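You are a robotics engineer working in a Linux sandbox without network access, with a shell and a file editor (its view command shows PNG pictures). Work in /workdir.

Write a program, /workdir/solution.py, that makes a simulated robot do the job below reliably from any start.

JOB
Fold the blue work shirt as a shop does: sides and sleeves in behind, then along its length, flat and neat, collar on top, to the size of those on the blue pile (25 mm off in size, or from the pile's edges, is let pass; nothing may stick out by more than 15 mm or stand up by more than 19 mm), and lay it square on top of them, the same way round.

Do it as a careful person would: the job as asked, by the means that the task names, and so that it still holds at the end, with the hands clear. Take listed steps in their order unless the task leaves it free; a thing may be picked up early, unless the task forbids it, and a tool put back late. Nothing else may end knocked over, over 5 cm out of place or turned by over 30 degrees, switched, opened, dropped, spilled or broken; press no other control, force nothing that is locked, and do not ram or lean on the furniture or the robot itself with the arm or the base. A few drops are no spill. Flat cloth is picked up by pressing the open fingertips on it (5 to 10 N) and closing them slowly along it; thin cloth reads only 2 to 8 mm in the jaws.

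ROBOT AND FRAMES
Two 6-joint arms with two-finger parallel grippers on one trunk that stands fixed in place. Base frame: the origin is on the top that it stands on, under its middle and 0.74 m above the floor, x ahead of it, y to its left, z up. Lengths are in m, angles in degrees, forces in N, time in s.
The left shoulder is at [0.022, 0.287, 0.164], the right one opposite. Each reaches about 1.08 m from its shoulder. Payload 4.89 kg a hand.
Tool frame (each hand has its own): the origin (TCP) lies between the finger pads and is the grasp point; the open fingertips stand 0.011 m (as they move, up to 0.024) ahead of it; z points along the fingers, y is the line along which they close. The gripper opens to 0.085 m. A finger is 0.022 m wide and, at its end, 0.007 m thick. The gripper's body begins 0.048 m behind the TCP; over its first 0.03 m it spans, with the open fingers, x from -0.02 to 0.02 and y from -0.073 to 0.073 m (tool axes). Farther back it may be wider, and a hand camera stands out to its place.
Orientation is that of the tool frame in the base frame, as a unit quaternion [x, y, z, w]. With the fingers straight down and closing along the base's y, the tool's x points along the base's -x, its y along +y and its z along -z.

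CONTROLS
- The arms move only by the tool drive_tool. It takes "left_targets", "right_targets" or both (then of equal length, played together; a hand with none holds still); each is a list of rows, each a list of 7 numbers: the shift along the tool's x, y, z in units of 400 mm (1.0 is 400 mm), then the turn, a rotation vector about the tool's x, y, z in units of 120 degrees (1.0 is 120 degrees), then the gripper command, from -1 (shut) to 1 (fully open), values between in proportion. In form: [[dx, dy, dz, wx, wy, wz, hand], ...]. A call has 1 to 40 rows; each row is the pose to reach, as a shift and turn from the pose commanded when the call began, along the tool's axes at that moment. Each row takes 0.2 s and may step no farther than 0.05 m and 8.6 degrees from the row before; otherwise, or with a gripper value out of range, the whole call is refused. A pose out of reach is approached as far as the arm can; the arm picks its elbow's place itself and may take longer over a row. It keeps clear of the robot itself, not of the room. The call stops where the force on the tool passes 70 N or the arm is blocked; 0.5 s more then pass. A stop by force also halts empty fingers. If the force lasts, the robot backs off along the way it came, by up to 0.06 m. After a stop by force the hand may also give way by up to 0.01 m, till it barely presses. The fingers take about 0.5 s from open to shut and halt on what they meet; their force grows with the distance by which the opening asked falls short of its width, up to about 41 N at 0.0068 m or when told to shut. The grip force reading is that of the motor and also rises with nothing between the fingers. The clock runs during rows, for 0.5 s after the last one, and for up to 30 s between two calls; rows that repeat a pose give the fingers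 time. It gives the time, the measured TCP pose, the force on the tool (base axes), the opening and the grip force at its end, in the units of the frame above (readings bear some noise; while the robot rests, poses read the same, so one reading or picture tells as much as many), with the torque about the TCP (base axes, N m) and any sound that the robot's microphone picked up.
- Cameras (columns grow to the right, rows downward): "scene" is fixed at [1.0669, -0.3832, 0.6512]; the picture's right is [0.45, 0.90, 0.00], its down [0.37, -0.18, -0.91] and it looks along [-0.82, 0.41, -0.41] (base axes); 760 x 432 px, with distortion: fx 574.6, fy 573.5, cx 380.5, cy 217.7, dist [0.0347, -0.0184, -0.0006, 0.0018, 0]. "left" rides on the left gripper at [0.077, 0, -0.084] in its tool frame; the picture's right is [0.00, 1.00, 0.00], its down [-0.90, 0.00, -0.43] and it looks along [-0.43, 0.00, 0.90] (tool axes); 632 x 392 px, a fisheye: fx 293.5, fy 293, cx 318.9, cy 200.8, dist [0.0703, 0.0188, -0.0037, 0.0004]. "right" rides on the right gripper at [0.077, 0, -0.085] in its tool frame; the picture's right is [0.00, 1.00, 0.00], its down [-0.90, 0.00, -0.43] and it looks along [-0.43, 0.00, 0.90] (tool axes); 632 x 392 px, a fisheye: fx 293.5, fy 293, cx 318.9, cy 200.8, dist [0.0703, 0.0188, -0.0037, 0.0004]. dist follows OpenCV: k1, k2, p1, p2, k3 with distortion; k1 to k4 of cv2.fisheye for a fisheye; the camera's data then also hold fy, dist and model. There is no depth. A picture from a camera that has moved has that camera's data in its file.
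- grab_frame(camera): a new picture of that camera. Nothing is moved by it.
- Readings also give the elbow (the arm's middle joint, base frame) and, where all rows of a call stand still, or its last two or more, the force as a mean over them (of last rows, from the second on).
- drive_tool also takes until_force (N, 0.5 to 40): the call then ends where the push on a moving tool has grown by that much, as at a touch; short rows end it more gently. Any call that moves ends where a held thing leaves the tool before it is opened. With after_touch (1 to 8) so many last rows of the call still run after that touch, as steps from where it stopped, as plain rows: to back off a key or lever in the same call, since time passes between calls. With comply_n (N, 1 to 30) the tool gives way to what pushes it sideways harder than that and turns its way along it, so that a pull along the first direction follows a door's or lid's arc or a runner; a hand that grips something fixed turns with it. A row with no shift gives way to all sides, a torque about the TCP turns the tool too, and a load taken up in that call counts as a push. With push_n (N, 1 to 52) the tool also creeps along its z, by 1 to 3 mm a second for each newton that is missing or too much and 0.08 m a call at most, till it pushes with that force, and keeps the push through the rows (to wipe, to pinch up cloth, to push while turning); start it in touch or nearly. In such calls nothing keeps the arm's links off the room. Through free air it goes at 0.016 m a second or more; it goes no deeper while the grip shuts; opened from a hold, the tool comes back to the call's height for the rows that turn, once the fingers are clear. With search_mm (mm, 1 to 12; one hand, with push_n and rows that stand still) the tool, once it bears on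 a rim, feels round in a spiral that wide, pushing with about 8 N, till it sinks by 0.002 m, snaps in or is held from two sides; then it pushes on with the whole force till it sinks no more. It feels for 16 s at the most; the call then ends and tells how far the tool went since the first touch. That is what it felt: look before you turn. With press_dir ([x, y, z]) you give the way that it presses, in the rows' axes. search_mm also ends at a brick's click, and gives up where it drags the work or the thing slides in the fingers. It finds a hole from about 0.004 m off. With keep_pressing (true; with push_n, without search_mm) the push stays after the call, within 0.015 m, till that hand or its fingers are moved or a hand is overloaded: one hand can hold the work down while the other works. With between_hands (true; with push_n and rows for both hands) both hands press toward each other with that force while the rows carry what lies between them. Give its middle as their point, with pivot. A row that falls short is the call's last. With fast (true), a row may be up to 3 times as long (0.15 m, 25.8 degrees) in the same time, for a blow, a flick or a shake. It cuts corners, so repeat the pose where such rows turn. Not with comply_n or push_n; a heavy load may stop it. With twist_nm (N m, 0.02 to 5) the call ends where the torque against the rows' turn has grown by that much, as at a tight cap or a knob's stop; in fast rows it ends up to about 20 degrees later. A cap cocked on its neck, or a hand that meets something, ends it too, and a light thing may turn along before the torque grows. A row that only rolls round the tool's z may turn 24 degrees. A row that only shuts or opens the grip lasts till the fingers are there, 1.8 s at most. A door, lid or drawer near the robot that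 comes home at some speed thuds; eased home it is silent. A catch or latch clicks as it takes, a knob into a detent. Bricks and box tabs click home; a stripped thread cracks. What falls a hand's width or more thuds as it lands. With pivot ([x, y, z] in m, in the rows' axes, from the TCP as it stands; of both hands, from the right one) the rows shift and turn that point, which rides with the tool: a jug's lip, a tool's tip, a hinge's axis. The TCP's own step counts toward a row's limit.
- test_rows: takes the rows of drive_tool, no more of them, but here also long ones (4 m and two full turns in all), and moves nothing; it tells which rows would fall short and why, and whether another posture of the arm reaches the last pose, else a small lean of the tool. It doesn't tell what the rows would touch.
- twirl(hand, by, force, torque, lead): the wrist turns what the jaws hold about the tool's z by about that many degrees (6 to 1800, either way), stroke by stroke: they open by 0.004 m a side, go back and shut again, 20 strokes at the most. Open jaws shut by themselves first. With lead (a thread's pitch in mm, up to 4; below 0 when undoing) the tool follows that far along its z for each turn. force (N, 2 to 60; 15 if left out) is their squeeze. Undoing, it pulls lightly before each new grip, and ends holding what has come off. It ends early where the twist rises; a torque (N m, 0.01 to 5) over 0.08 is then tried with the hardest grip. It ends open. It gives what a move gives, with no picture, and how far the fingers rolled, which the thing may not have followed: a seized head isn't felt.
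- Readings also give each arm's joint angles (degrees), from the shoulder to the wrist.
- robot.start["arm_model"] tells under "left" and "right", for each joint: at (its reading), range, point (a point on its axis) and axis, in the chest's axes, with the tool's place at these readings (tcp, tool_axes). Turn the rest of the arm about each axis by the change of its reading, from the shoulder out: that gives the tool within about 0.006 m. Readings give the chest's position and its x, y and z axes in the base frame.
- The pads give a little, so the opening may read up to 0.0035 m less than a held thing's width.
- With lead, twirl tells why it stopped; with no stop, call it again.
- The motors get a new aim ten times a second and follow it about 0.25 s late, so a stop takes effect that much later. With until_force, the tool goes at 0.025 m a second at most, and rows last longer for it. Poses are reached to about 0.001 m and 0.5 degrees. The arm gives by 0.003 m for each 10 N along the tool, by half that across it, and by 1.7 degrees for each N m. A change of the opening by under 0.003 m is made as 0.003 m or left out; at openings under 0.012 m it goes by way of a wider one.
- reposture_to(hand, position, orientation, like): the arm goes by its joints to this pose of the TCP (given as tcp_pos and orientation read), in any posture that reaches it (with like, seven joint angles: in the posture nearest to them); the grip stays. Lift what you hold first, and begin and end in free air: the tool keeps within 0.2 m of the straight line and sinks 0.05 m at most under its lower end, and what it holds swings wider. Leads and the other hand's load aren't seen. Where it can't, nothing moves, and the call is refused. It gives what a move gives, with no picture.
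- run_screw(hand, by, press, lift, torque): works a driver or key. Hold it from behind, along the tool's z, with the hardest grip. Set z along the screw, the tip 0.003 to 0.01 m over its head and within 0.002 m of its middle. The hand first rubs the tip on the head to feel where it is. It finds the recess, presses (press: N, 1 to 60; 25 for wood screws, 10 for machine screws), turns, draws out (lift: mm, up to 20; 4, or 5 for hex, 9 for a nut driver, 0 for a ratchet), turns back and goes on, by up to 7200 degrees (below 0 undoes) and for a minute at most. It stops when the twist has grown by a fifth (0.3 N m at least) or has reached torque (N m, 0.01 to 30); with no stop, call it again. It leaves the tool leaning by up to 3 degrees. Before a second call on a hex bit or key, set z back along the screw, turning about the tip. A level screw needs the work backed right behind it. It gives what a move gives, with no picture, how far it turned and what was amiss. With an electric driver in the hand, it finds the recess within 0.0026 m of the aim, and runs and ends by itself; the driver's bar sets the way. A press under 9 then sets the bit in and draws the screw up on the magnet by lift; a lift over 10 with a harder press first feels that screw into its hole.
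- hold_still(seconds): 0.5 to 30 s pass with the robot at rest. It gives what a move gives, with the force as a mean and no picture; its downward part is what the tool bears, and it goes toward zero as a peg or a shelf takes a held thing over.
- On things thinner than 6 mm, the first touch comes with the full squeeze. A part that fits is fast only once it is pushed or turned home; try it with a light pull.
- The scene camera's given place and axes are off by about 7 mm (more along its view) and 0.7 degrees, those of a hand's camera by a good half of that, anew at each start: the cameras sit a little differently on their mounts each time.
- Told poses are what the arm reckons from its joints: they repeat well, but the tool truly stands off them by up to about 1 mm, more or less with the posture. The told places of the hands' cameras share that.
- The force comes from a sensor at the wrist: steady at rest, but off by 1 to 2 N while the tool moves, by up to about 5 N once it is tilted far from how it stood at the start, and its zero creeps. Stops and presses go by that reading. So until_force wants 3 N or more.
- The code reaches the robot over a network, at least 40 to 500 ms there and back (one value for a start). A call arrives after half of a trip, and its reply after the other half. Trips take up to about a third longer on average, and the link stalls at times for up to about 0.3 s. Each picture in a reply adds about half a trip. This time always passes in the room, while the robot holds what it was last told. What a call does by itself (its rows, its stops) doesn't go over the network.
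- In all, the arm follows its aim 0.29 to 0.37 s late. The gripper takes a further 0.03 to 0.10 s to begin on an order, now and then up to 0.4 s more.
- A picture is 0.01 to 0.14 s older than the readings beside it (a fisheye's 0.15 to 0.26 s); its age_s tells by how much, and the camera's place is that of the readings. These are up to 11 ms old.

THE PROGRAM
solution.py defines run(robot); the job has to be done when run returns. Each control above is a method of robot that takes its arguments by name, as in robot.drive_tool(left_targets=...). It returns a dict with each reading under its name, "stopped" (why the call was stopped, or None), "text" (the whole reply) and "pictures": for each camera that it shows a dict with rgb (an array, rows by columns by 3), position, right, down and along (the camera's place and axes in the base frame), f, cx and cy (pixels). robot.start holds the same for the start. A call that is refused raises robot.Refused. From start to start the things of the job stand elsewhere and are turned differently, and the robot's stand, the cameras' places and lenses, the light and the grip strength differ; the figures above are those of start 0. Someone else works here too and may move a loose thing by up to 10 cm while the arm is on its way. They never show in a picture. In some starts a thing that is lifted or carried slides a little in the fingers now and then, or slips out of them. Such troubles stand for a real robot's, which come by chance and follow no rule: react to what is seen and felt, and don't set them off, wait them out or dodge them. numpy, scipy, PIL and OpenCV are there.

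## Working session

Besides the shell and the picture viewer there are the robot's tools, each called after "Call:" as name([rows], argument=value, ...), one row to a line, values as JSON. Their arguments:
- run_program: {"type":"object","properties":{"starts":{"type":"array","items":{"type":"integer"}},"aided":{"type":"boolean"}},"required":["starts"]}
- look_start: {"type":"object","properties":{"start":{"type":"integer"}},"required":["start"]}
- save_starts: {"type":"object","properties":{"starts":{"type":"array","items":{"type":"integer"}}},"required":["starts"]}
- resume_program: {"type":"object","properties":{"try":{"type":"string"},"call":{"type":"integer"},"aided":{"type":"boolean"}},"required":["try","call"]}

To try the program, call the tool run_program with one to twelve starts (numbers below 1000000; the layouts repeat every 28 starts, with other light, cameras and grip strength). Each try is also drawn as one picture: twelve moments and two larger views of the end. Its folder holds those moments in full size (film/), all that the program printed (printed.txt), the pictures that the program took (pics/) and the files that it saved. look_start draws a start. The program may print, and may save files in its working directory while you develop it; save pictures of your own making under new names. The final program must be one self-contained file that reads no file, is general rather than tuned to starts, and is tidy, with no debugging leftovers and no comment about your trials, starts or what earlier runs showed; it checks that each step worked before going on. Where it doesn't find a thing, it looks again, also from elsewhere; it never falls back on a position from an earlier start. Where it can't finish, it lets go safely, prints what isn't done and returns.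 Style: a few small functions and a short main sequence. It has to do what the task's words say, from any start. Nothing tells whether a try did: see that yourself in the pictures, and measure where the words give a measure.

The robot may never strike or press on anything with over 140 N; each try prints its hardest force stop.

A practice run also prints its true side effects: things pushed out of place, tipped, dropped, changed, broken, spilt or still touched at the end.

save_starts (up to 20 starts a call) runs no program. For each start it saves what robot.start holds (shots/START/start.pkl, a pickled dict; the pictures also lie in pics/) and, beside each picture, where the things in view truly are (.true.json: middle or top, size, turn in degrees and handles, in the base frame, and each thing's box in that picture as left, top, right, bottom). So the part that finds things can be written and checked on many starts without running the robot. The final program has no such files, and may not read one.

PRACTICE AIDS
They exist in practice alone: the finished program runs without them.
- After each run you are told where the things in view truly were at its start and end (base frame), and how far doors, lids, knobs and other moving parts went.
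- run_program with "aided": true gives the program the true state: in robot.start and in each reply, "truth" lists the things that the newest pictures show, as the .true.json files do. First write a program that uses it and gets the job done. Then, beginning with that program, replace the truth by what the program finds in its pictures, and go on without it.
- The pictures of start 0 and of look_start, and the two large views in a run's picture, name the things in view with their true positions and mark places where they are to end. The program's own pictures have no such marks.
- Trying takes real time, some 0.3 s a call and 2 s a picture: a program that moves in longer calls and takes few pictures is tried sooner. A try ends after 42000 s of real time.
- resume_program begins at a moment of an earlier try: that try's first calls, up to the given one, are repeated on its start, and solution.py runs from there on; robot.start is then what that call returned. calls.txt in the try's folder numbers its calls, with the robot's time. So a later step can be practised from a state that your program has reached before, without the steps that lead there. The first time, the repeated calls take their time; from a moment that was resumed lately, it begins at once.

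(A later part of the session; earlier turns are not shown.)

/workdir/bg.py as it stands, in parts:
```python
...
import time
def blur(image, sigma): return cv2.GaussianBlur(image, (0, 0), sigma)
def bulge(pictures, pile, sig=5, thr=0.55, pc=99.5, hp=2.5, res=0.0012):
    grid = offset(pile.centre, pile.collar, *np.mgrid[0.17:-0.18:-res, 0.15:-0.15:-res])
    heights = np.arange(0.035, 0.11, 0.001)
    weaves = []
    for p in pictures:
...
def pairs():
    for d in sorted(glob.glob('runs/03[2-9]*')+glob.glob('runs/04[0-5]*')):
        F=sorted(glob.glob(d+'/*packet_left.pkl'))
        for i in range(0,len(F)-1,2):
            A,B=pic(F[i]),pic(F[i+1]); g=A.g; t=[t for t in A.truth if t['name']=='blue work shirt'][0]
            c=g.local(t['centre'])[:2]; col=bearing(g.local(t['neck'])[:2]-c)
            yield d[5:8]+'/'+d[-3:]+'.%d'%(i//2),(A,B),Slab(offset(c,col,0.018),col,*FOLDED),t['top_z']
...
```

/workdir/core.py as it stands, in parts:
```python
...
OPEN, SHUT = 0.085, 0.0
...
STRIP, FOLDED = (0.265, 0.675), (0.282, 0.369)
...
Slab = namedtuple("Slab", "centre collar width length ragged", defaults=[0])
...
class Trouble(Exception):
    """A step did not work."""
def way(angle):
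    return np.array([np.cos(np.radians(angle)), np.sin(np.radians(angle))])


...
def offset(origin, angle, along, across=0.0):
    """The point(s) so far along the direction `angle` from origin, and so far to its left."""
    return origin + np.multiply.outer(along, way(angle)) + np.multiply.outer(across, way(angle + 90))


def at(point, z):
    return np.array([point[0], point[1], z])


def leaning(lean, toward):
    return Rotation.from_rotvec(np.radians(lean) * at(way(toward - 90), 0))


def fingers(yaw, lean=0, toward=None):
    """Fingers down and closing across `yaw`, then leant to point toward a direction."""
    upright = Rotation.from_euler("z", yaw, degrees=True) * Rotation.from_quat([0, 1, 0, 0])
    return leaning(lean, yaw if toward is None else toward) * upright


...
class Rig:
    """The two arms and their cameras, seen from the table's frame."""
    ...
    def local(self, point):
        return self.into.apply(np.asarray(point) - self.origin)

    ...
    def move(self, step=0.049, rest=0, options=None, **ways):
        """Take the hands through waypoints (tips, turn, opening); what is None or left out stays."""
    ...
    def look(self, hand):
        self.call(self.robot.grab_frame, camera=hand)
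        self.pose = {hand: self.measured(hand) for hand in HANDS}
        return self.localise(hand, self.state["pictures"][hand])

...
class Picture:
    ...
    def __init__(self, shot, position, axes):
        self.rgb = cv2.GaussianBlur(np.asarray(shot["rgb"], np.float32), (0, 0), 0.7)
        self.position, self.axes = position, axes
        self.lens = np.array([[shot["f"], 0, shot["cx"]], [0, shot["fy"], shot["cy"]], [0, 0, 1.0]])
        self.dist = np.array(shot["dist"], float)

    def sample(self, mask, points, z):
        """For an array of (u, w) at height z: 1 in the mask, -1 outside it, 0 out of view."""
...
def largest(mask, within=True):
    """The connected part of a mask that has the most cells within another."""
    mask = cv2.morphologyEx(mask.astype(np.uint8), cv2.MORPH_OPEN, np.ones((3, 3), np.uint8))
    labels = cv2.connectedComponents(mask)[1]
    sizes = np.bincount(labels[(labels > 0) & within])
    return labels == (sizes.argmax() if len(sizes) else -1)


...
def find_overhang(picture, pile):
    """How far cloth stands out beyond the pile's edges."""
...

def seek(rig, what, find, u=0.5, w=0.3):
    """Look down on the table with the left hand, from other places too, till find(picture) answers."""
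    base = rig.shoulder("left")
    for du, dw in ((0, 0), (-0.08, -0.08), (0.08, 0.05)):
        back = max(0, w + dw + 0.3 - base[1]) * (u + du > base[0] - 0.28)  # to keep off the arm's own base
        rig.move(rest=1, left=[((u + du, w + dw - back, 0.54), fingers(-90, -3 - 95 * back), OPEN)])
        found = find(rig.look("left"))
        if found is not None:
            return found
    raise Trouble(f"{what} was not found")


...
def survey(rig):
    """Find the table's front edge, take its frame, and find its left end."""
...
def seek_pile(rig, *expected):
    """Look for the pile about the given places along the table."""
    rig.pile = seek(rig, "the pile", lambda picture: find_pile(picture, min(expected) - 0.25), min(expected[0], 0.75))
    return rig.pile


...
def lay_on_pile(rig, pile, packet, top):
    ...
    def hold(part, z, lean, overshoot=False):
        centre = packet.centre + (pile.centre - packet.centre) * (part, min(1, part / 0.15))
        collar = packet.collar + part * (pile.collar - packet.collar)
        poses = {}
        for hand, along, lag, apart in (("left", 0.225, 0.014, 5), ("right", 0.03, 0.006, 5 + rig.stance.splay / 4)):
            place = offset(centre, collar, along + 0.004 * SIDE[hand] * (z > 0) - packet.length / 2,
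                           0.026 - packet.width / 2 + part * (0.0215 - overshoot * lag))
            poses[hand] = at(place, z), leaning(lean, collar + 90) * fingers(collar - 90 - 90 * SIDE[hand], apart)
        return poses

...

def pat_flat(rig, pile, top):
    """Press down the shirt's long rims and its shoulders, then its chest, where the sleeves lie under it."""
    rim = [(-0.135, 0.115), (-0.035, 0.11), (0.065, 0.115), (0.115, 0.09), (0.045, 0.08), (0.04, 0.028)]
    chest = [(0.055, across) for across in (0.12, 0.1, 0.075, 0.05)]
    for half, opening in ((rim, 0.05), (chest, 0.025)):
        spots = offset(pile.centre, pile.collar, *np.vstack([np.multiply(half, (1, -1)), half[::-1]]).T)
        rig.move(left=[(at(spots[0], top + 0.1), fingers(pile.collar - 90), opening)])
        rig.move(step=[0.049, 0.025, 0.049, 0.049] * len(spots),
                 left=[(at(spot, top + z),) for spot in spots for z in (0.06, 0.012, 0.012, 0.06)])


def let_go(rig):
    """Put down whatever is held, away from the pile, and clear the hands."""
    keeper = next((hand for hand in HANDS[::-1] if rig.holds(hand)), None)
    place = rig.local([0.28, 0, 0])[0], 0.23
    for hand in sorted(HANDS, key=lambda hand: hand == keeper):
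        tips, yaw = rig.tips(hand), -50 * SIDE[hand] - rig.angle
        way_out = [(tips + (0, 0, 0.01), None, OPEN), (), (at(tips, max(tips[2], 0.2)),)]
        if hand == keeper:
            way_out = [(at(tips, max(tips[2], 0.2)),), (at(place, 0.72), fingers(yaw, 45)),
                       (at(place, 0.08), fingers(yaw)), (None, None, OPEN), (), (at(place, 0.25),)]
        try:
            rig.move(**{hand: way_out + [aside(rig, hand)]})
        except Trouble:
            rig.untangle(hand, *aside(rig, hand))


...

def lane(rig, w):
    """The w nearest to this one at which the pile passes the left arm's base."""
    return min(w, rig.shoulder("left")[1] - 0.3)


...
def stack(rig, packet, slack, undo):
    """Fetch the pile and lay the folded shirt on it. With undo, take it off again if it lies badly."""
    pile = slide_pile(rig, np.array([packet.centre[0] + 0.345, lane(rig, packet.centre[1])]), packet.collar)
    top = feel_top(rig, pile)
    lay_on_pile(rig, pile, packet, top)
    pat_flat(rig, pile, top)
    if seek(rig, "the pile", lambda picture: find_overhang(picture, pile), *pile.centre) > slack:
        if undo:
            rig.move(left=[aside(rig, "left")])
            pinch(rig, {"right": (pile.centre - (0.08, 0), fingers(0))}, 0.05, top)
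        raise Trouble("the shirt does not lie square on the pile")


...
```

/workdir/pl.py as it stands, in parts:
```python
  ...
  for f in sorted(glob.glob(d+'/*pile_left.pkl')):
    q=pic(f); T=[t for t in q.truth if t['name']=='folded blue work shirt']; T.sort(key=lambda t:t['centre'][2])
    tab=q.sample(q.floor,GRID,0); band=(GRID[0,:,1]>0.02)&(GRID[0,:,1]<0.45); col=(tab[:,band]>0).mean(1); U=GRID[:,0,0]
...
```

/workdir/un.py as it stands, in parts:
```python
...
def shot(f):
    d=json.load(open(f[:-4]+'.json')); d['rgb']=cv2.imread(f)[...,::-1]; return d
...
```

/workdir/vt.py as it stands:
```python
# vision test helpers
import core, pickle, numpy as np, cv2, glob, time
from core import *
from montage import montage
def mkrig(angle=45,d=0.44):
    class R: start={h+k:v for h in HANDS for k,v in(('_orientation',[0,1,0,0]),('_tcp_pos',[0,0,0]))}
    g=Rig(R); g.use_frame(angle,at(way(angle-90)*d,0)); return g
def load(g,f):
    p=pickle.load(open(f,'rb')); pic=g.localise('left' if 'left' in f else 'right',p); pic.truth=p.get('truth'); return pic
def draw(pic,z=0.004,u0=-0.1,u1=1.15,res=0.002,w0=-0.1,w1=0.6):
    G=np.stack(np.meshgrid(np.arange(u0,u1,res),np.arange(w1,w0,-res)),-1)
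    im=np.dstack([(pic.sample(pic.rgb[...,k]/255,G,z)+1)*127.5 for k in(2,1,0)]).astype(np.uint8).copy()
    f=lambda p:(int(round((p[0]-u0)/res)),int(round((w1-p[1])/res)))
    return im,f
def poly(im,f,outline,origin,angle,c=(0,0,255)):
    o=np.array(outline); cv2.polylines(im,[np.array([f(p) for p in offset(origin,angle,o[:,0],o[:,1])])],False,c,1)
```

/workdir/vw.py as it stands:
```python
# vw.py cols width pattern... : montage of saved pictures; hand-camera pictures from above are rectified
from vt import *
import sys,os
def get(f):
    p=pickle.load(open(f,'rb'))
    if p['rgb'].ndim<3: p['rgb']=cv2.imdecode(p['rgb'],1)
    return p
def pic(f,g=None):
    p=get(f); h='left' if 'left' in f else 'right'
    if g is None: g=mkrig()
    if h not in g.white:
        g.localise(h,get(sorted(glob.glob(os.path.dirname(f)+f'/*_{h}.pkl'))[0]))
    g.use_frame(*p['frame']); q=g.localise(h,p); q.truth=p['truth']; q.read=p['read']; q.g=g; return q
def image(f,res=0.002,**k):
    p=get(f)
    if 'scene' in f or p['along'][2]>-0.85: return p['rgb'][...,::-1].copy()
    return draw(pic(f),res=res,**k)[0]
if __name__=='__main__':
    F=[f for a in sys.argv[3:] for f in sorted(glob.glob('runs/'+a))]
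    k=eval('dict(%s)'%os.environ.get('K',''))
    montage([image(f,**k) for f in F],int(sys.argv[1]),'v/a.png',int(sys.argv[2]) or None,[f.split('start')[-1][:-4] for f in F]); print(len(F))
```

```bash
cd /workdir && grep -l "^hook" runs/03[2-5]*/log.txt; grep -l "FAIL_OVER" runs/*/log.txt | while read f; do echo $f; cat $(dirname $f)/printed.txt; grep find_overhang $f; done; cat fakes.py; python - <<'EOF'
s = open('core.py').read()
a = s.index('def pat_flat'); b = s.index('def let_go')
s = s[:a] + '''def press(rig, pile, top, spots, yaw, opening, part=0.0):
    """Press the fingertips on spots (along, across) of the shirt on the pile, and part them there by so much."""
    spots = offset(pile.centre, pile.collar, *np.transpose(spots))
    pat = [(0.06, opening), (0.012, opening), (0.012, opening + part), (0.06, opening + part)]
    rig.move(left=[(at(spots[0], top + 0.1), fingers(pile.collar + yaw), opening)])
    rig.move(step=[0.049, 0.025, 0.004, 0.049] * len(spots),
             left=[(at(spot, top + z), None, width) for spot in spots for z, width in pat])


def pat_flat(rig, pile, top):
    """Press down the shirt's rims and shoulders, open the pleat where it was held, and press down its chest."""
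    rim = [(-0.135, 0.115), (-0.035, 0.11), (0.065, 0.115), (0.115, 0.09), (0.045, 0.08), (0.04, 0.028)]
    chest = (-0.12, -0.1, -0.075, -0.05, 0.05, 0.075, 0.1, 0.12)
    press(rig, pile, top, [(along, -across) for along, across in rim] + rim[::-1], -90, 0.05)
    press(rig, pile, top, [(along, -0.095) for along in (0.1, 0.05, 0.0, -0.1)], -180, 0.025, part=0.03)
    press(rig, pile, top, [(0.055, across) for across in chest], -90, 0.025)


''' + s[b:]
s = s.replace('''def seek(rig, what''', '''def find_bulge(pictures, pile):
    """How far the highest place of the shirt on the pile stands over its face, by matching its weave in two views."""
    grid = offset(pile.centre, pile.collar, *np.mgrid[0.17:-0.18:-0.0012, 0.16:-0.16:-0.0012])
    heights, weaves, fits = np.arange(0.03, 0.11, 0.001), [], []
    for picture in pictures:
        inside = cv2.erode(cv2.dilate(picture.cloth.astype(np.uint8), np.ones((17, 17))), np.ones((23, 23)))
        weaves.append(0.5 + inside * np.clip((picture.rgb - blur(picture.rgb, 2.5)).mean(2), -6, 6))
    for z in heights:
        first, second = (picture.sample(weave, grid, z) for picture, weave in zip(pictures, weaves))
        alike = np.max([blur(first * np.roll(second, slip, 0), 5) for slip in (-1, 0, 1)], 0)
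        fits.append(2 * alike / (blur(first ** 2 + second ** 2, 5) + 1))
    fit, level = np.max(fits, 0), cv2.medianBlur(np.argmax(fits, 0).astype(np.uint8), 11)
    relief = heights[level[fit >= min(0.6, np.percentile(fit, 70))]]
    return np.percentile(relief, 99.5) - np.median(relief) + 0.0025  # the matching rounds peaks off by about this


def seek(rig, what''')
s = s.replace('''def leaning(lean''', '''def blur(image, sigma):
    return cv2.GaussianBlur(image, (0, 0), sigma)


def leaning(lean''')
s = s.replace('cv2.GaussianBlur(np.asarray(shot["rgb"], np.float32), (0, 0), 0.7)', 'blur(np.asarray(shot["rgb"], np.float32), 0.7)')
s = s.replace('''def lane(rig, w)''', '''def judge_stack(rig, pile, slack):
    """What is amiss with the shirt on the pile, if anything."""
    if seek(rig, "the pile", lambda picture: find_overhang(picture, pile), *pile.centre) > slack:
        return "the shirt does not lie square on the pile"
    pictures = []
    for du in (-0.07, 0.07):
        rig.move(rest=2, left=[(at(pile.centre + (du, 0), 0.34), fingers(-90, -15), OPEN)])
        pictures.append(rig.look("left"))
    return "the shirt does not lie flat on the pile" if find_bulge(pictures, pile) > 0.019 else None


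def lane(rig, w)''')
s = s.replace('''    if seek(rig, "the pile", lambda picture: find_overhang(picture, pile), *pile.centre) > slack:
        if undo:''', '''    fault = judge_stack(rig, pile, slack)
    if fault:
        if undo:''').replace('''        raise Trouble("the shirt does not lie square on the pile")''', '''        raise Trouble(fault)''')
open('core.py','w').write(s)
EOF
awk 'length>120' core.py; cat > bg3.py <<'EOF'
from bg import pairs
from core import *
import copy
rng=np.random.default_rng(0)
for name,P,pile,top in sorted(pairs(),key=lambda r:r[3]):
    out=[find_bulge(P,pile)]
    for bl,no in ((0.8,3),):
        Q=[copy.copy(p) for p in P]
        for q in Q: q.rgb=blur(q.rgb,bl)+blur(rng.normal(0,no,q.rgb.shape).astype(np.float32),0.7)
        out.append(find_bulge(Q,pile))
    print(name,'top %.3f'%top,np.round(np.array(out)*1000,1),'REDO' if out[0]>0.019 else '')
EOF
python bg3.py
```

```text
runs/023_start266/log.txt
Starting afresh: the shirt does not lie square on the pile
Not done: the shirt slipped out
    find_overhang 0.003996711764463812
runs/028_start294/log.txt
Starting afresh: the shirt does not lie square on the pile
Not done: the shirt's lowest tip could not be taken
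    find_overhang 0.012181756763132379
runs/032_start322/log.txt
Starting afresh: the shirt does not lie square on the pile
    find_overhang 0.014909090909091122
    find_overhang 0.008220297677599991
import numpy as np,inspect
def patch(c,m,S):
    B=m.angle>70
    class P:
        def __init__(s,pos): s.position=pos
    def look(rig,hand):
        t,R,_=rig.pose[hand]; return P(t+R.apply([0.077,0,-0.1]))
    c.Rig.look=look
    c.find_edge=lambda p:(m.angle,c.at(c.way(m.angle-90)*m.d,0))
    def find_pile(p,*a):
        for f in inspect.stack():
            if f.function=='push_pile' and 'goal' in f.frame.f_locals: S['pile']=f.frame.f_locals['goal']
        return S['pile']
    c.find_pile=find_pile
    H=list(getattr(c,'HOLDS',[])); LEN=list(getattr(c,'LENS',[0.48]))
    c.find_hold=lambda p,pile:(np.array(H[0][0]),)+H.pop(0)[1:] if H else (np.array([0.61,0.28] if B else [0.2,0.2]),'right',True)
    c.find_table_end=lambda p:1.4
    def find_tip(p,holder):
        S['n']+=1; k=(S['n']-1)//2; r=holder+[0.03,0.03,-(LEN[k] if k<len(LEN) else 0.75)]-p.position; return r/np.linalg.norm(r)
    c.find_tip=find_tip
    sh=[None]*3*getattr(c,'NOSH',0)
    c.find_shoulder=lambda p,pile:sh.pop() if sh else (np.array([0.44,0.12]),-20) if B else (np.array([0.57,0.11]),-44)
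    fl=[((np.array([0.14,0.06]),np.array([0.7,0.06])),False)]*getattr(c,'FLIPS',0)
    c.find_flat=lambda p,pile:fl.pop() if fl else ((np.array([0.12,0.1]),np.array([0.7,0.1])),True)
    def slab(u0,u1): return c.Slab(np.array([(u0+u1)/2,0.17]),0,0.28,u1-u0)
    def find_folded(p,pile,collar):
        L=[f.frame.f_locals['size'][1] for f in inspect.stack(0) if f.function=='seek_folded'][0]
        return slab(0.095,0.785) if L>0.5 else slab(0.03+B*c.SQUARE.roll,0.395+B*c.SQUARE.roll) if collar==0 else c.Slab(np.array([c.SQUARE.packet if B else 0.19,S['pile'].centre[1]]),90,0.285,0.365)
    c.find_folded=find_folded
    oh=[0.04]*getattr(c,'OVER',0)
    c.find_overhang=lambda *a:oh.pop() if oh else 0.005
035/343.1 top 0.071 [13.5 36.5] 
035/348.1 top 0.071 [14.5 14.5] 
043/373.0 top 0.071 [11.5 10.5] 
032/313.1 top 0.072 [14.5 14.5] 
032/314.1 top 0.072 [14.5 14.5] 
035/337.0 top 0.072 [13.5 13.5] 
037/374.0 top 0.072 [14.5 16.5] 
042/368.0 top 0.072 [11.5 12.5] 
032/308.1 top 0.073 [14.5 16.5] 
032/320.1 top 0.073 [14.5 14.5] 
032/321.1 top 0.073 [15.5 50.5] 
035/343.0 top 0.073 [17.5 48.5] 
035/348.0 top 0.073 [16.5 16.5] 
035/358.1 top 0.073 [13.5 12.5] 
039/371.0 top 0.073 [11.5 11.5] 
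041/367.0 top 0.073 [17.5 16.5] 
035/340.0 top 0.074 [14.5 14.5] 
035/347.1 top 0.074 [17.5 18.5] 
035/359.0 top 0.074 [11.5 10.5] 
035/362.0 top 0.074 [16.5 15.5] 
044/366.0 top 0.074 [15.5 15.5] 
044/366.1 top 0.074 [16.5 44.5] 
032/310.1 top 0.075 [14.5 14.5] 
032/316.1 top 0.075 [15.5 16.5] 
035/346.0 top 0.075 [18.5 36.5] 
035/347.0 top 0.075 [19.5 19.5] REDO
035/362.1 top 0.075 [17.5 17.5] 
032/341.1 top 0.076 [16.5 18.5] 
035/345.0 top 0.076 [15.5 16.5] 
032/311.1 top 0.077 [17.5 17.5] 
032/322.1 top 0.077 [15.5 15.5] 
040/366.0 top 0.077 [14.5 14.5] 
032/319.1 top 0.078 [17.5 16.5] 
035/358.0 top 0.078 [15.5 15.5] 
038/365.0 top 0.078 [20.5 20.5] REDO
032/321.0 top 0.080 [24.5 24.5] REDO
035/346.1 top 0.080 [19.5 19.5] REDO
032/313.0 top 0.082 [20.5 19.5] REDO
035/345.1 top 0.082 [19.5 18.5] REDO
032/310.0 top 0.085 [24.5 23.5] REDO
032/311.0 top 0.085 [25.5 25.5] REDO
032/319.0 top 0.085 [20.5 21.5] REDO
032/308.0 top 0.086 [25.5 26.5] REDO
032/316.0 top 0.086 [25.5 24.5] REDO
035/359.1 top 0.086 [21.5 21.5] REDO
032/314.0 top 0.087 [21.5 22.5] REDO
032/320.0 top 0.090 [31.5 31.5] REDO
032/322.0 top 0.090 [28.5 30.5] REDO
032/341.0 top 0.090 [28.5 28.5] REDO
035/337.1 top 0.096 [32.5 32.5] REDO
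035/340.1 top 0.104 [42.5 40.5] REDO
```

```bash
cd /workdir && python - <<'EOF'
s = open('core.py').read()
old = s[s.index('    fit, level = np.max(fits, 0)'):s.index('    return np.percentile(relief, 99.5)')]
s = s.replace(old, '''    level = np.argmax(fits, 0).astype(np.uint8)
    unbroken = cv2.morphologyEx(level, cv2.MORPH_GRADIENT, np.ones((3, 3))) < 8
    relief = heights[level[largest(unbroken & (np.max(fits, 0) > 0.5))]]
    if len(relief) < level.size / 10:
        return None
''')
open('core.py','w').write(s)
EOF
sed -i 's/for bl,no in ((0.8,3),)/for bl,no in ((0.8,3),(1.0,7))/; s/np.array(out)\*1000/np.array(out,float)*1000/' bg3.py; python bg3.py
```

```text
035/343.1 top 0.071 [13.5 14.5 14.5] 
035/348.1 top 0.071 [14.5 14.5 14.5] 
043/373.0 top 0.071 [11.5 11.5 12.5] 
032/313.1 top 0.072 [14.5 15.5 14.5] 
032/314.1 top 0.072 [14.5 14.5 16.5] 
035/337.0 top 0.072 [13.5 14.5 19.5] 
037/374.0 top 0.072 [14.5 14.5 14.5] 
042/368.0 top 0.072 [11.5 11.5 12.5] 
032/308.1 top 0.073 [15.5 15.5 18.5] 
032/320.1 top 0.073 [14.5 14.5 15.5] 
032/321.1 top 0.073 [15.5 15.5 16.1] 
035/343.0 top 0.073 [16.5 17.5 16.5] 
035/348.0 top 0.073 [16.5 16.5 17.5] 
035/358.1 top 0.073 [13.5 13.5 13.5] 
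039/371.0 top 0.073 [11.5 11.5 12.5] 
041/367.0 top 0.073 [17.5 17.5 18.5] 
035/340.0 top 0.074 [14.5 13.5 14.5] 
035/347.1 top 0.074 [17.5 17.5 17.5] 
035/359.0 top 0.074 [11.5 11.5 12.5] 
035/362.0 top 0.074 [15.5 15.5 14.5] 
044/366.0 top 0.074 [15.5 15.5 17.5] 
044/366.1 top 0.074 [16.5 16.5 14.5] 
032/310.1 top 0.075 [15.5 14.5 14.5] 
032/316.1 top 0.075 [15.5 15.5 15.5] 
035/346.0 top 0.075 [18.5 18.5 19.5] 
035/347.0 top 0.075 [18.5 19.5 18.5] 
035/362.1 top 0.075 [17.5 17.5 15.5] 
032/341.1 top 0.076 [16.5 16.5 15.5] 
035/345.0 top 0.076 [15.5 15.5 17.5] 
032/311.1 top 0.077 [18.5 18.5 15.5] 
032/322.1 top 0.077 [15.5 15.5 14.5] 
040/366.0 top 0.077 [14.5 14.5 15.5] 
032/319.1 top 0.078 [17.5 17.5 16.5] 
035/358.0 top 0.078 [16.5 15.5 14.5] 
038/365.0 top 0.078 [20.5 20.5 17.5] REDO
032/321.0 top 0.080 [24.5 24.5 22.5] REDO
035/346.1 top 0.080 [19.5 19.5 23.5] REDO
032/313.0 top 0.082 [20.5 20.5 44.5] REDO
035/345.1 top 0.082 [19.5 18.5 18.5] REDO
032/310.0 top 0.085 [24.5 23.5 21.5] REDO
032/311.0 top 0.085 [25.5 24.5 24.5] REDO
032/319.0 top 0.085 [20.5 21.5 21.5] REDO
032/308.0 top 0.086 [26.5 26.5 25.5] REDO
032/316.0 top 0.086 [25.5 24.5 24.5] REDO
035/359.1 top 0.086 [20.5 21.5 21.5] REDO
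032/314.0 top 0.087 [21.5 20.5 21.5] REDO
032/320.0 top 0.090 [30.5 30.5 30.5] REDO
032/322.0 top 0.090 [29.5 29.5 31.5] REDO
032/341.0 top 0.090 [28.5 27.5 17.5] REDO
035/337.1 top 0.096 [32.5 33.5 31.5] REDO
035/340.1 top 0.104 [42.5 42.5 35.5] REDO
```

```bash
cd /workdir && python - <<'EOF'
s = open('core.py').read()
old = s[s.index('    pictures = []\n    for du in (-0.07'):s.index('def lane(rig, w)')]
s = s.replace(old, '''    for z in (0.34, 0.28):
        bulge = find_bulge([look_from(rig, at(pile.centre + (du, 0), z)) for du in (-0.07, 0.07)], pile)
        if bulge is not None:
            return "the shirt does not lie flat on the pile" if bulge > 0.019 else None
    print("The shirt's flatness could not be checked.")


''')
s = s.replace('''def seek(rig, what''', '''def look_from(rig, place):
    rig.move(rest=2, left=[(place, fingers(-90, -15), OPEN)])
    return rig.look("left")


def seek(rig, what''')
open('core.py','w').write(s)
EOF
echo "    c.find_bulge=lambda *a:0.015" >> fakes.py; awk 'length>120' core.py; timeout 500 python mock.py 0 5 12 22 2>&1 | cut -c1-150; K="OVER=1" python mock.py 0 5 | cut -c1-150
python - <<'EOF'
from vw import *
for d in ('023_start266','028_start294','032_start322'):
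    last=None
    for f in sorted(glob.glob(f'runs/{d}/*left.pkl')):
        p=get(f); T=[t for t in p['truth'] if t['name']=='folded blue work shirt']
        if len(T)==2:
            r=(np.round(np.subtract(T[0]['centre'],T[1]['centre'])[:2],2).tolist(),round((T[0]['yaw']-T[1]['yaw'])/3)*3)
            if r!=last: print(f[5:],r); last=r
EOF
```

```text
start 0 calls 78 time 263 {'survey>call': 4, 'survey>seek': 2, 'seek_pile>seek': 1, 'slide_pile>seek_pile': 3, 'slide_pile>push_pile': 30, 'fold>sprea
NEAR slide_pile:593>push_pile:572>call:114 {'own left upper-w2': (0.016, 8)} of 8
NEAR fold:868>spread:715>take_diagonal:689>pick_up:627>call:114 {'arms ujoint-fingers': (0.016, 5)} of 5
NEAR fold:868>spread:715>take_diagonal:689>pick_up:631>call:114 {'arms ujoint-fingers': (0.016, 1)} of 4
NEAR fold:868>spread:722>lay_out:729>carry:519>follow:508>call:114 {'own right ujoint-fingers': (0.01, 21)} of 23
NEAR fold:868>spread:722>lay_out:730>release:498>call:114 {'own right ujoint-fingers': (0.016, 3)} of 23
start 5 calls 100 time 334 {'survey>call': 5, 'survey>seek': 2, 'seek_pile>seek': 2, 'slide_pile>seek_pile': 5, 'slide_pile>push_pile': 92, 'fold>spre
start 12 calls 90 time 305 {'survey>call': 6, 'survey>seek': 2, 'seek_pile>seek': 2, 'slide_pile>seek_pile': 5, 'slide_pile>push_pile': 63, 'fold>spre
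NEAR fold:868>spread:722>lay_out:729>carry:519>follow:508>call:114 {'pole right': (0.015, 21)} of 22
NEAR fold:868>spread:722>lay_out:730>release:498>call:114 {'pole right': (0.018, 3)} of 21
NEAR fold:870>fold_length:771>follow:508>call:114 {'pole left': (0.016, 35)} of 36
NEAR fold:870>fold_length:772>release:498>call:114 {'pole left': (0.018, 1)} of 21
start 22 calls 78 time 263 {'survey>call': 5, 'survey>seek': 2, 'seek_pile>seek': 1, 'slide_pile>seek_pile': 3, 'slide_pile>push_pile': 30, 'fold>spre
Starting afresh: the shirt does not lie square on the pile
start 0 calls 150 time 521 {'survey>call': 4, 'survey>seek': 2, 'seek_pile>seek': 1, 'slide_pile>seek_pile': 5, 'slide_pile>push_pile': 47, 'fold>spre
NEAR slide_pile:593>push_pile:572>call:114 {'own left upper-w2': (0.016, 8)} of 8
NEAR fold:868>spread:715>take_diagonal:689>pick_up:627>call:114 {'arms ujoint-fingers': (0.016, 5)} of 5
NEAR fold:868>spread:715>take_diagonal:689>pick_up:631>call:114 {'arms ujoint-fingers': (0.016, 1)} of 4
NEAR fold:868>spread:722>lay_out:729>carry:519>follow:508>call:114 {'own right ujoint-fingers': (0.01, 21)} of 23
NEAR fold:868>spread:722>lay_out:730>release:498>call:114 {'own right ujoint-fingers': (0.016, 3)} of 23
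Starting afresh: the shirt does not lie square on the pile
NEAR fold:868>spread:715>take_diagonal:689>pick_up:627>call:114 {'arms ujoint-fingers': (0.016, 5)} of 5
NEAR fold:868>spread:715>take_diagonal:689>pick_up:631>call:114 {'arms ujoint-fingers': (0.016, 1)} of 4
NEAR fold:868>spread:722>lay_out:729>carry:519>follow:508>call:114 {'own right ujoint-fingers': (0.01, 21)} of 23
NEAR fold:868>spread:722>lay_out:730>release:498>call:114 {'own right ujoint-fingers': (0.016, 3)} of 23
start 5 calls 173 time 600 {'survey>call': 5, 'survey>seek': 2, 'seek_pile>seek': 2, 'slide_pile>seek_pile': 7, 'slide_pile>push_pile': 109, 'fold>spr
028_start294/123_spread_left.pkl ([0.0, -0.01], 3)
032_start322/253_packet_left.pkl ([0.01, -0.0], 0)
```

```bash
cd /workdir && cp core.py core_v11.py && cat > endt.py <<'EOF'


# ---- new finishing steps tried on the end state of a replayed try
import os
PILES={365:(0.626,0.302,53),366:(0.71,0.414,42)}
def run(robot):
    rig = Rig(robot)
    survey(rig); pile = seek_pile(rig, 0.6, 0.45); top = 0.039
    s = int(re.findall(r'start(\d+)', os.getcwd())[0])
    if s in PILES:
        x, y, yaw = PILES[s]; pile = Slab(rig.local([x, y, 0])[:2], yaw + 90 - rig.angle, *FOLDED)
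    def report(note):
        over = seek(rig, "the pile", lambda picture: find_overhang(picture, pile), *pile.centre)
        b = find_bulge([look_from(rig, at(pile.centre + (du, 0), 0.34)) for du in (-0.07, 0.07)], pile)
        T = [t for t in rig.state['truth'] if t['name'] == 'blue work shirt'][0]
        C = rig.local(T['corners'])[:, :2] - pile.centre
        print(note, 'true top', T['top_z'], 'bulge %.4f over %.3f' % (b, over), np.round(np.c_[C @ way(pile.collar - 90), C @ way(pile.collar)], 3).tolist())
    report('as finished')
    press(rig, pile, top, [(along, -0.095) for along in (0.1, 0.05, 0.0, -0.1)], -180, 0.025, part=0.03)
    report('spread')
    press(rig, pile, top, [(0.055, c) for c in (-0.12, -0.1, -0.075, -0.05, 0.05, 0.075, 0.1, 0.12)], -90, 0.025)
    report('chest')
    press(rig, pile, top, [(along, 0.095) for along in (0.08, 0.04, -0.02)], -180, 0.025, part=0.03)
    report('left spread')
EOF
cat core.py endt.py > solution.py
```

```text
(no output)
```

Call:
resume_program(try="036_start365", call=148, aided=true)

```text
start 365: the program ran to its end; ended at 521 s after 39 calls; force stops 0; side effects: none; picture: runs/045_start365/film.png
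truly, at the start (base frame, m): blue work shirt middle [0.283, -0.019, 0.045], its own corners (two of the hem, then the upper outer ends) [[0.275, -0.028, 0.055], [0.361, -0.056, 0.002], [0.294, -0.044, 0.001], [0.35, 0.087, 0.001]], the middle of its top edge [0.307, 0.011, 0.004], 13% lying open; folded blue work shirt middle [0.622, 0.302, 0.029], turned 55.0 degrees; folded blue work shirt middle [0.618, 0.304, 0.009], turned 53.0 degrees
truly, at the end (base frame, m): blue work shirt middle [0.644, 0.297, 0.05], its own corners (two of the hem, then the upper outer ends) [[0.509, 0.278, 0.044], [0.646, 0.423, 0.041], [0.56, 0.309, 0.056], [0.592, 0.36, 0.045]], the middle of its top edge [0.487, 0.409, 0.041], 30% lying open; folded blue work shirt middle [0.626, 0.302, 0.029], turned 53.0 degrees; folded blue work shirt middle [0.617, 0.3, 0.009], turned 51.0 degrees
as finished true top 0.078 bulge 0.0195 over 0.019 [[0.145, 0.135], [-0.129, 0.156], [-0.135, -0.171], [0.145, -0.175]]
spread true top 0.075 bulge 0.0205 over 0.024 [[0.148, 0.138], [-0.128, 0.155], [-0.135, -0.171], [0.149, -0.173]]
chest true top 0.075 bulge 0.0175 over 0.022 [[0.148, 0.138], [-0.129, 0.156], [-0.135, -0.171], [0.149, -0.173]]
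left spread true top 0.075 bulge 0.0185 over 0.022 [[0.148, 0.138], [-0.126, 0.158], [-0.14, -0.165], [0.147, -0.176]]
```

Call:
resume_program(try="036_start375", call=95, aided=true)

```text
start 375: the program ran to its end; ended at 366 s after 39 calls; force stops 0; side effects: none; picture: runs/046_start375/film.png
truly, at the start (base frame, m): blue work shirt middle [0.354, -0.043, 0.045], its own corners (two of the hem, then the upper outer ends) [[0.345, -0.051, 0.055], [0.426, -0.092, 0.002], [0.361, -0.069, 0.001], [0.436, 0.052, 0.001]], the middle of its top edge [0.383, -0.018, 0.004], 13% lying open; folded blue work shirt middle [0.726, 0.349, 0.029], turned 53.0 degrees
truly, at the end (base frame, m): blue work shirt middle [0.743, 0.347, 0.05], its own corners (two of the hem, then the upper outer ends) [[0.585, 0.322, 0.045], [0.707, 0.456, 0.041], [0.649, 0.357, 0.053], [0.701, 0.439, 0.045]], the middle of its top edge [0.581, 0.449, 0.041], 30% lying open; folded blue work shirt middle [0.723, 0.357, 0.029], turned 54.0 degrees; folded blue work shirt middle [0.715, 0.354, 0.009], turned 52.0 degrees
as finished true top 0.076 bulge 0.0175 over 0.010 [[0.146, 0.142], [-0.138, 0.144], [-0.136, -0.177], [0.132, -0.189]]
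spread true top 0.076 bulge 0.0175 over 0.011 [[0.146, 0.142], [-0.138, 0.144], [-0.136, -0.177], [0.133, -0.19]]
chest true top 0.076 bulge 0.0165 over 0.011 [[0.146, 0.142], [-0.146, 0.137], [-0.136, -0.177], [0.133, -0.19]]
left spread true top 0.076 bulge 0.0195 over 0.011 [[0.146, 0.142], [-0.149, 0.138], [-0.127, -0.188], [0.133, -0.19]]
```

```bash
cd /workdir && cp core_v10.py solution.py
```

```text
(no output)
```

```bash
cd /workdir; for d in runs/036*; do echo $d $(stat -c '%y' $d/pics/002_left.png | cut -c6-19) $(stat -c '%y' $(ls $d/pics/*.png | tail -1) | cut -c6-19) $(stat -c '%y' $d/pics | cut -c6-19) $(tail -1 $d/calls.txt); done
sed -i 's/part \* (0.0215 - overshoot \* lag)/part * (0.0245 - overshoot * lag)/' core.py; cp core.py core_v11.py; diff core_v10.py core.py; python mock.py 0 | cut -c1-100; python - <<'EOF'
import ast,re
s=open('/workdir/core.py').read(); t=ast.parse(s)
for n in ast.walk(t):
    if isinstance(n,ast.FunctionDef) and len(re.findall(r'\b'+n.name+r'\b',s))<2: print('unused',n.name)
EOF
```

```text
runs/036_start364 01-01 00:00:00 01-01 00:00:00 01-03 22:08:56 96 315.1 s grab_frame
runs/036_start365 01-01 00:00:00 01-01 00:00:00 01-03 22:53:19 148 445.1 s grab_frame
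runs/036_start366 01-01 00:00:00 01-01 00:00:00 01-03 22:07:46 95 314.9 s grab_frame
runs/036_start367 01-01 00:00:00 01-01 00:00:00 01-03 22:41:28 140 406.2 s grab_frame
runs/036_start368 01-01 00:00:00 01-01 00:00:00 01-03 22:12:12 95 332.0 s grab_frame
runs/036_start369 01-01 00:00:00 01-01 00:00:00 01-04 01:04:06 417 1132.1 s grab_frame
runs/036_start370 01-01 00:00:00 01-01 00:00:00 01-03 22:58:46 171 478.9 s grab_frame
runs/036_start371 01-01 00:00:00 01-01 00:00:00 01-03 22:07:47 95 299.6 s grab_frame
runs/036_start372 01-01 00:00:00 01-01 00:00:00 01-03 23:01:29 171 485.2 s grab_frame
runs/036_start373 01-01 00:00:00 01-01 00:00:00 01-03 22:16:17 95 334.9 s grab_frame
runs/036_start374 01-01 00:00:00 01-01 00:00:00 01-03 22:18:30 105 338.5 s grab_frame
runs/036_start375 01-01 00:00:00 01-01 00:00:00 01-03 22:04:58 95 292.8 s grab_frame
76a77,80
> def blur(image, sigma):
>     return cv2.GaussianBlur(image, (0, 0), sigma)
> 
> 
236c240
<         self.rgb = cv2.GaussianBlur(np.asarray(shot["rgb"], np.float32), (0, 0), 0.7)
---
>         self.rgb = blur(np.asarray(shot["rgb"], np.float32), 0.7)
423a428,451
> def find_bulge(pictures, pile):
>     """How far the highest place of the shirt on the pile stands over its face, by matching its weave in two views."""
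>     grid = offset(pile.centre, pile.collar, *np.mgrid[0.17:-0.18:-0.0012, 0.16:-0.16:-0.0012])
>     heights, weaves, fits = np.arange(0.03, 0.11, 0.001), [], []
>     for picture in pictures:
>         inside = cv2.erode(cv2.dilate(picture.cloth.astype(np.uint8), np.ones((17, 17))), np.ones((23, 23)))
>         weaves.append(0.5 + inside * np.clip((picture.rgb - blur(picture.rgb, 2.5)).mean(2), -6, 6))
>     for z in heights:
>         first, second = (picture.sample(weave, grid, z) for picture, weave in zip(pictures, weaves))
>         alike = np.max([blur(first * np.roll(second, slip, 0), 5) for slip in (-1, 0, 1)], 0)
>         fits.append(2 * alike / (blur(first ** 2 + second ** 2, 5) + 1))
>     level = np.argmax(fits, 0).astype(np.uint8)
>     unbroken = cv2.morphologyEx(level, cv2.MORPH_GRADIENT, np.ones((3, 3))) < 8
>     relief = heights[level[largest(unbroken & (np.max(fits, 0) > 0.5))]]
>     if len(relief) < level.size / 10:
>         return None
>     return np.percentile(relief, 99.5) - np.median(relief) + 0.0025  # the matching rounds peaks off by about this
> 
> 
> def look_from(rig, place):
>     rig.move(rest=2, left=[(place, fingers(-90, -15), OPEN)])
>     return rig.look("left")
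> 
> 
770c798
<                            0.026 - packet.width / 2 + part * (0.0215 - overshoot * lag))
---
>                            0.026 - packet.width / 2 + part * (0.0245 - overshoot * lag))
779a808,816
> def press(rig, pile, top, spots, yaw, opening, part=0.0):
>     """Press the fingertips on spots (along, across) of the shirt on the pile, and part them there by so much."""
>     spots = offset(pile.centre, pile.collar, *np.transpose(spots))
>     pat = [(0.06, opening), (0.012, opening), (0.012, opening + part), (0.06, opening + part)]
>     rig.move(left=[(at(spots[0], top + 0.1), fingers(pile.collar + yaw), opening)])
>     rig.move(step=[0.049, 0.025, 0.004, 0.049] * len(spots),
>              left=[(at(spot, top + z), None, width) for spot in spots for z, width in pat])
> 
> 
781c818
<     """Press down the shirt's long rims and its shoulders, then its chest, where the sleeves lie under it."""
---
>     """Press down the shirt's rims and shoulders, open the pleat where it was held, and press down its chest."""
783,788c820,823
<     chest = [(0.055, across) for across in (0.12, 0.1, 0.075, 0.05)]
<     for half, opening in ((rim, 0.05), (chest, 0.025)):
<         spots = offset(pile.centre, pile.collar, *np.vstack([np.multiply(half, (1, -1)), half[::-1]]).T)
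<         rig.move(left=[(at(spots[0], top + 0.1), fingers(pile.collar - 90), opening)])
<         rig.move(step=[0.049, 0.025, 0.049, 0.049] * len(spots),
<                  left=[(at(spot, top + z),) for spot in spots for z in (0.06, 0.012, 0.012, 0.06)])
---
>     chest = (-0.12, -0.1, -0.075, -0.05, 0.05, 0.075, 0.1, 0.12)
>     press(rig, pile, top, [(along, -across) for along, across in rim] + rim[::-1], -90, 0.05)
>     press(rig, pile, top, [(along, -0.095) for along in (0.1, 0.05, 0.0, -0.1)], -180, 0.025, part=0.03)
>     press(rig, pile, top, [(0.055, across) for across in chest], -90, 0.025)
814a850,860
> def judge_stack(rig, pile, slack):
>     """What is amiss with the shirt on the pile, if anything."""
>     if seek(rig, "the pile", lambda picture: find_overhang(picture, pile), *pile.centre) > slack:
>         return "the shirt does not lie square on the pile"
>     for z in (0.34, 0.28):
>         bulge = find_bulge([look_from(rig, at(pile.centre + (du, 0), z)) for du in (-0.07, 0.07)], pile)
>         if bulge is not None:
>             return "the shirt does not lie flat on the pile" if bulge > 0.019 else None
>     print("The shirt's flatness could not be checked.")
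> 
> 
836c882,883
<     if seek(rig, "the pile", lambda picture: find_overhang(picture, pile), *pile.centre) > slack:
---
>     fault = judge_stack(rig, pile, slack)
>     if fault:
840c887
<         raise Trouble("the shirt does not lie square on the pile")
---
>         raise Trouble(fault)
start 0 calls 78 time 263 {'survey>call': 4, 'survey>seek': 2, 'seek_pile>seek': 1, 'slide_pile>seek
unused run
```

```bash
cd /workdir && cp core.py solution.py && python -c "import solution" && grep -c "truth\|open(" solution.py; wc -l solution.py
```

```text
0
909 solution.py
```

Call:
run_program(starts=[376,377,378,379,380,381,382,383,384,385], aided=false)

```text
start 376: the program ran to its end; ended at 430 s after 128 calls; force stops 0; side effects: none; picture: runs/047_start376/film.png
truly, at the start (base frame, m): blue work shirt middle [0.286, 0.141, 0.045], its own corners (two of the hem, then the upper outer ends) [[0.286, 0.13, 0.055], [0.371, 0.16, 0.001], [0.31, 0.129, 0.001], [0.275, 0.267, 0.001]], the middle of its top edge [0.287, 0.18, 0.004], 13% lying open; folded blue work shirt middle [0.291, 0.659, 0.029], turned 91.0 degrees; folded blue work shirt middle [0.284, 0.666, 0.009], turned 89.0 degrees
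truly, at the end (base frame, m): blue work shirt middle [0.321, 0.652, 0.049], its own corners (two of the hem, then the upper outer ends) [[0.211, 0.601, 0.041], [0.2, 0.712, 0.041], [0.25, 0.601, 0.059], [0.25, 0.697, 0.046]], the middle of its top edge [0.123, 0.641, 0.041], 31% lying open

start 377: the program ran to its end; ended at 369 s after 117 calls; force stops 0; side effects: none; picture: runs/047_start377/film.png
truly, at the start (base frame, m): blue work shirt middle [0.363, 0.023, 0.045], its own corners (two of the hem, then the upper outer ends) [[0.357, 0.013, 0.055], [0.445, -0.006, 0.001], [0.377, 0.0, 0.001], [0.419, 0.135, 0.001]], the middle of its top edge [0.385, 0.055, 0.004], 13% lying open; folded blue work shirt middle [0.657, 0.382, 0.029], turned 52.0 degrees; folded blue work shirt middle [0.654, 0.386, 0.009], turned 49.0 degrees
truly, at the end (base frame, m): blue work shirt middle [0.664, 0.369, 0.05], its own corners (two of the hem, then the upper outer ends) [[0.531, 0.378, 0.042], [0.648, 0.496, 0.046], [0.567, 0.383, 0.057], [0.619, 0.44, 0.048]], the middle of its top edge [0.504, 0.495, 0.041], 31% lying open

start 378: the program ran to its end; ended at 312 s after 102 calls; force stops 0; side effects: none; picture: runs/047_start378/film.png
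truly, at the start (base frame, m): blue work shirt middle [0.27, -0.083, 0.045], its own corners (two of the hem, then the upper outer ends) [[0.263, -0.093, 0.055], [0.351, -0.113, 0.002], [0.283, -0.106, 0.001], [0.328, 0.029, 0.001]], the middle of its top edge [0.292, -0.051, 0.004], 13% lying open; folded blue work shirt middle [0.608, 0.367, 0.029], turned 43.0 degrees; folded blue work shirt middle [0.612, 0.379, 0.009], turned 40.0 degrees
truly, at the end (base frame, m): blue work shirt middle [0.622, 0.35, 0.051], its own corners (two of the hem, then the upper outer ends) [[0.497, 0.369, 0.044], [0.638, 0.451, 0.041], [0.544, 0.383, 0.053], [0.61, 0.446, 0.047]], the middle of its top edge [0.482, 0.483, 0.041], 30% lying open

start 379: the program ran to its end; ended at 324 s after 101 calls; force stops 0; side effects: none; picture: runs/047_start379/film.png
truly, at the start (base frame, m): blue work shirt middle [0.385, -0.069, 0.045], its own corners (two of the hem, then the upper outer ends) [[0.377, -0.078, 0.055], [0.463, -0.106, 0.002], [0.396, -0.093, 0.001], [0.452, 0.037, 0.001]], the middle of its top edge [0.409, -0.039, 0.004], 13% lying open; folded blue work shirt middle [0.767, 0.351, 0.029], turned 45.0 degrees; folded blue work shirt middle [0.769, 0.361, 0.009], turned 43.0 degrees
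truly, at the end (base frame, m): blue work shirt middle [0.786, 0.34, 0.05], its own corners (two of the hem, then the upper outer ends) [[0.66, 0.399, 0.041], [0.8, 0.477, 0.041], [0.696, 0.355, 0.057], [0.752, 0.421, 0.049]], the middle of its top edge [0.645, 0.473, 0.041], 29% lying open

start 380: the program ran to its end; ended at 656 s after 239 calls; force stops 0; side effects: none; picture: runs/047_start380/film.png
truly, at the start (base frame, m): blue work shirt middle [0.404, -0.038, 0.045], its own corners (two of the hem, then the upper outer ends) [[0.397, -0.048, 0.055], [0.486, -0.065, 0.002], [0.418, -0.061, 0.001], [0.458, 0.076, 0.001]], the middle of its top edge [0.425, -0.005, 0.004], 13% lying open; folded blue work shirt middle [0.719, 0.329, 0.029], turned 37.0 degrees; folded blue work shirt middle [0.725, 0.339, 0.009], turned 34.0 degrees
truly, at the end (base frame, m): blue work shirt middle [0.725, 0.307, 0.05], its own corners (two of the hem, then the upper outer ends) [[0.644, 0.385, 0.044], [0.753, 0.443, 0.041], [0.637, 0.337, 0.054], [0.712, 0.414, 0.04]], the middle of its top edge [0.599, 0.461, 0.041], 30% lying open
Starting afresh: the flat shirt was not found
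Starting afresh: the flat shirt was not found
Starting afresh: the flat shirt was not found

start 381: the program ran to its end; ended at 332 s after 101 calls; force stops 0; side effects: none; picture: runs/047_start381/film.png
truly, at the start (base frame, m): blue work shirt middle [0.326, -0.051, 0.045], its own corners (two of the hem, then the upper outer ends) [[0.317, -0.058, 0.055], [0.396, -0.102, 0.002], [0.332, -0.077, 0.001], [0.412, 0.041, 0.001]], the middle of its top edge [0.356, -0.026, 0.004], 13% lying open; folded blue work shirt middle [0.696, 0.347, 0.029], turned 45.0 degrees; folded blue work shirt middle [0.698, 0.357, 0.009], turned 43.0 degrees
truly, at the end (base frame, m): blue work shirt middle [0.705, 0.333, 0.05], its own corners (two of the hem, then the upper outer ends) [[0.564, 0.346, 0.046], [0.703, 0.438, 0.04], [0.616, 0.355, 0.06], [0.645, 0.399, 0.043]], the middle of its top edge [0.56, 0.453, 0.041], 29% lying open

start 382: the program ran to its end; ended at 628 s after 218 calls; force stops 0; side effects: none; picture: runs/047_start382/film.png
truly, at the start (base frame, m): blue work shirt middle [0.239, -0.076, 0.045], its own corners (two of the hem, then the upper outer ends) [[0.231, -0.085, 0.055], [0.315, -0.118, 0.002], [0.249, -0.101, 0.001], [0.312, 0.026, 0.001]], the middle of its top edge [0.265, -0.048, 0.004], 13% lying open; folded blue work shirt middle [0.565, 0.335, 0.029], turned 47.0 degrees; folded blue work shirt middle [0.565, 0.344, 0.009], turned 44.0 degrees
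truly, at the end (base frame, m): blue work shirt middle [0.579, 0.334, 0.05], its own corners (two of the hem, then the upper outer ends) [[0.475, 0.418, 0.044], [0.531, 0.47, 0.041], [0.493, 0.349, 0.059], [0.558, 0.446, 0.05]], the middle of its top edge [0.427, 0.445, 0.041], 29% lying open
Starting afresh: the flat shirt was not found
Starting afresh: the flat shirt was not found

start 383: the program ran to its end; ended at 357 s after 101 calls; force stops 0; side effects: none; picture: runs/047_start383/film.png
truly, at the start (base frame, m): blue work shirt middle [0.331, -0.077, 0.045], its own corners (two of the hem, then the upper outer ends) [[0.322, -0.084, 0.055], [0.399, -0.131, 0.002], [0.336, -0.103, 0.001], [0.421, 0.011, 0.001]], the middle of its top edge [0.362, -0.053, 0.004], 13% lying open; folded blue work shirt middle [0.68, 0.282, 0.029], turned 39.0 degrees; folded blue work shirt middle [0.687, 0.294, 0.009], turned 36.0 degrees
truly, at the end (base frame, m): blue work shirt middle [0.69, 0.268, 0.05], its own corners (two of the hem, then the upper outer ends) [[0.577, 0.305, 0.042], [0.68, 0.357, 0.041], [0.601, 0.308, 0.06], [0.646, 0.349, 0.041]], the middle of its top edge [0.545, 0.397, 0.041], 29% lying open

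start 384: the program ran to its end; ended at 314 s after 101 calls; force stops 0; side effects: none; picture: runs/047_start384/film.png
truly, at the start (base frame, m): blue work shirt middle [0.363, -0.051, 0.045], its own corners (two of the hem, then the upper outer ends) [[0.352, -0.056, 0.055], [0.421, -0.115, 0.002], [0.364, -0.077, 0.001], [0.466, 0.022, 0.001]], the middle of its top edge [0.397, -0.032, 0.004], 13% lying open; folded blue work shirt middle [0.63, 0.248, 0.029], turned 46.0 degrees; folded blue work shirt middle [0.631, 0.258, 0.009], turned 43.0 degrees
truly, at the end (base frame, m): blue work shirt middle [0.643, 0.235, 0.049], its own corners (two of the hem, then the upper outer ends) [[0.515, 0.288, 0.041], [0.605, 0.375, 0.043], [0.557, 0.261, 0.056], [0.626, 0.323, 0.045]], the middle of its top edge [0.501, 0.363, 0.041], 30% lying open

start 385: the program ran to its end; ended at 536 s after 182 calls; force stops 0; side effects: none; picture: runs/047_start385/film.png
truly, at the start (base frame, m): blue work shirt middle [0.323, 0.051, 0.045], its own corners (two of the hem, then the upper outer ends) [[0.312, 0.046, 0.055], [0.379, -0.015, 0.002], [0.323, 0.024, 0.001], [0.428, 0.12, 0.001]], the middle of its top edge [0.357, 0.068, 0.004], 13% lying open; folded blue work shirt middle [0.569, 0.269, 0.029], turned 50.0 degrees; folded blue work shirt middle [0.568, 0.274, 0.009], turned 48.0 degrees
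truly, at the end (base frame, m): blue work shirt middle [0.59, 0.265, 0.051], its own corners (two of the hem, then the upper outer ends) [[0.444, 0.235, 0.044], [0.587, 0.369, 0.042], [0.506, 0.289, 0.053], [0.542, 0.335, 0.046]], the middle of its top edge [0.442, 0.376, 0.041], 29% lying open
Starting afresh: the flat shirt was not found
```

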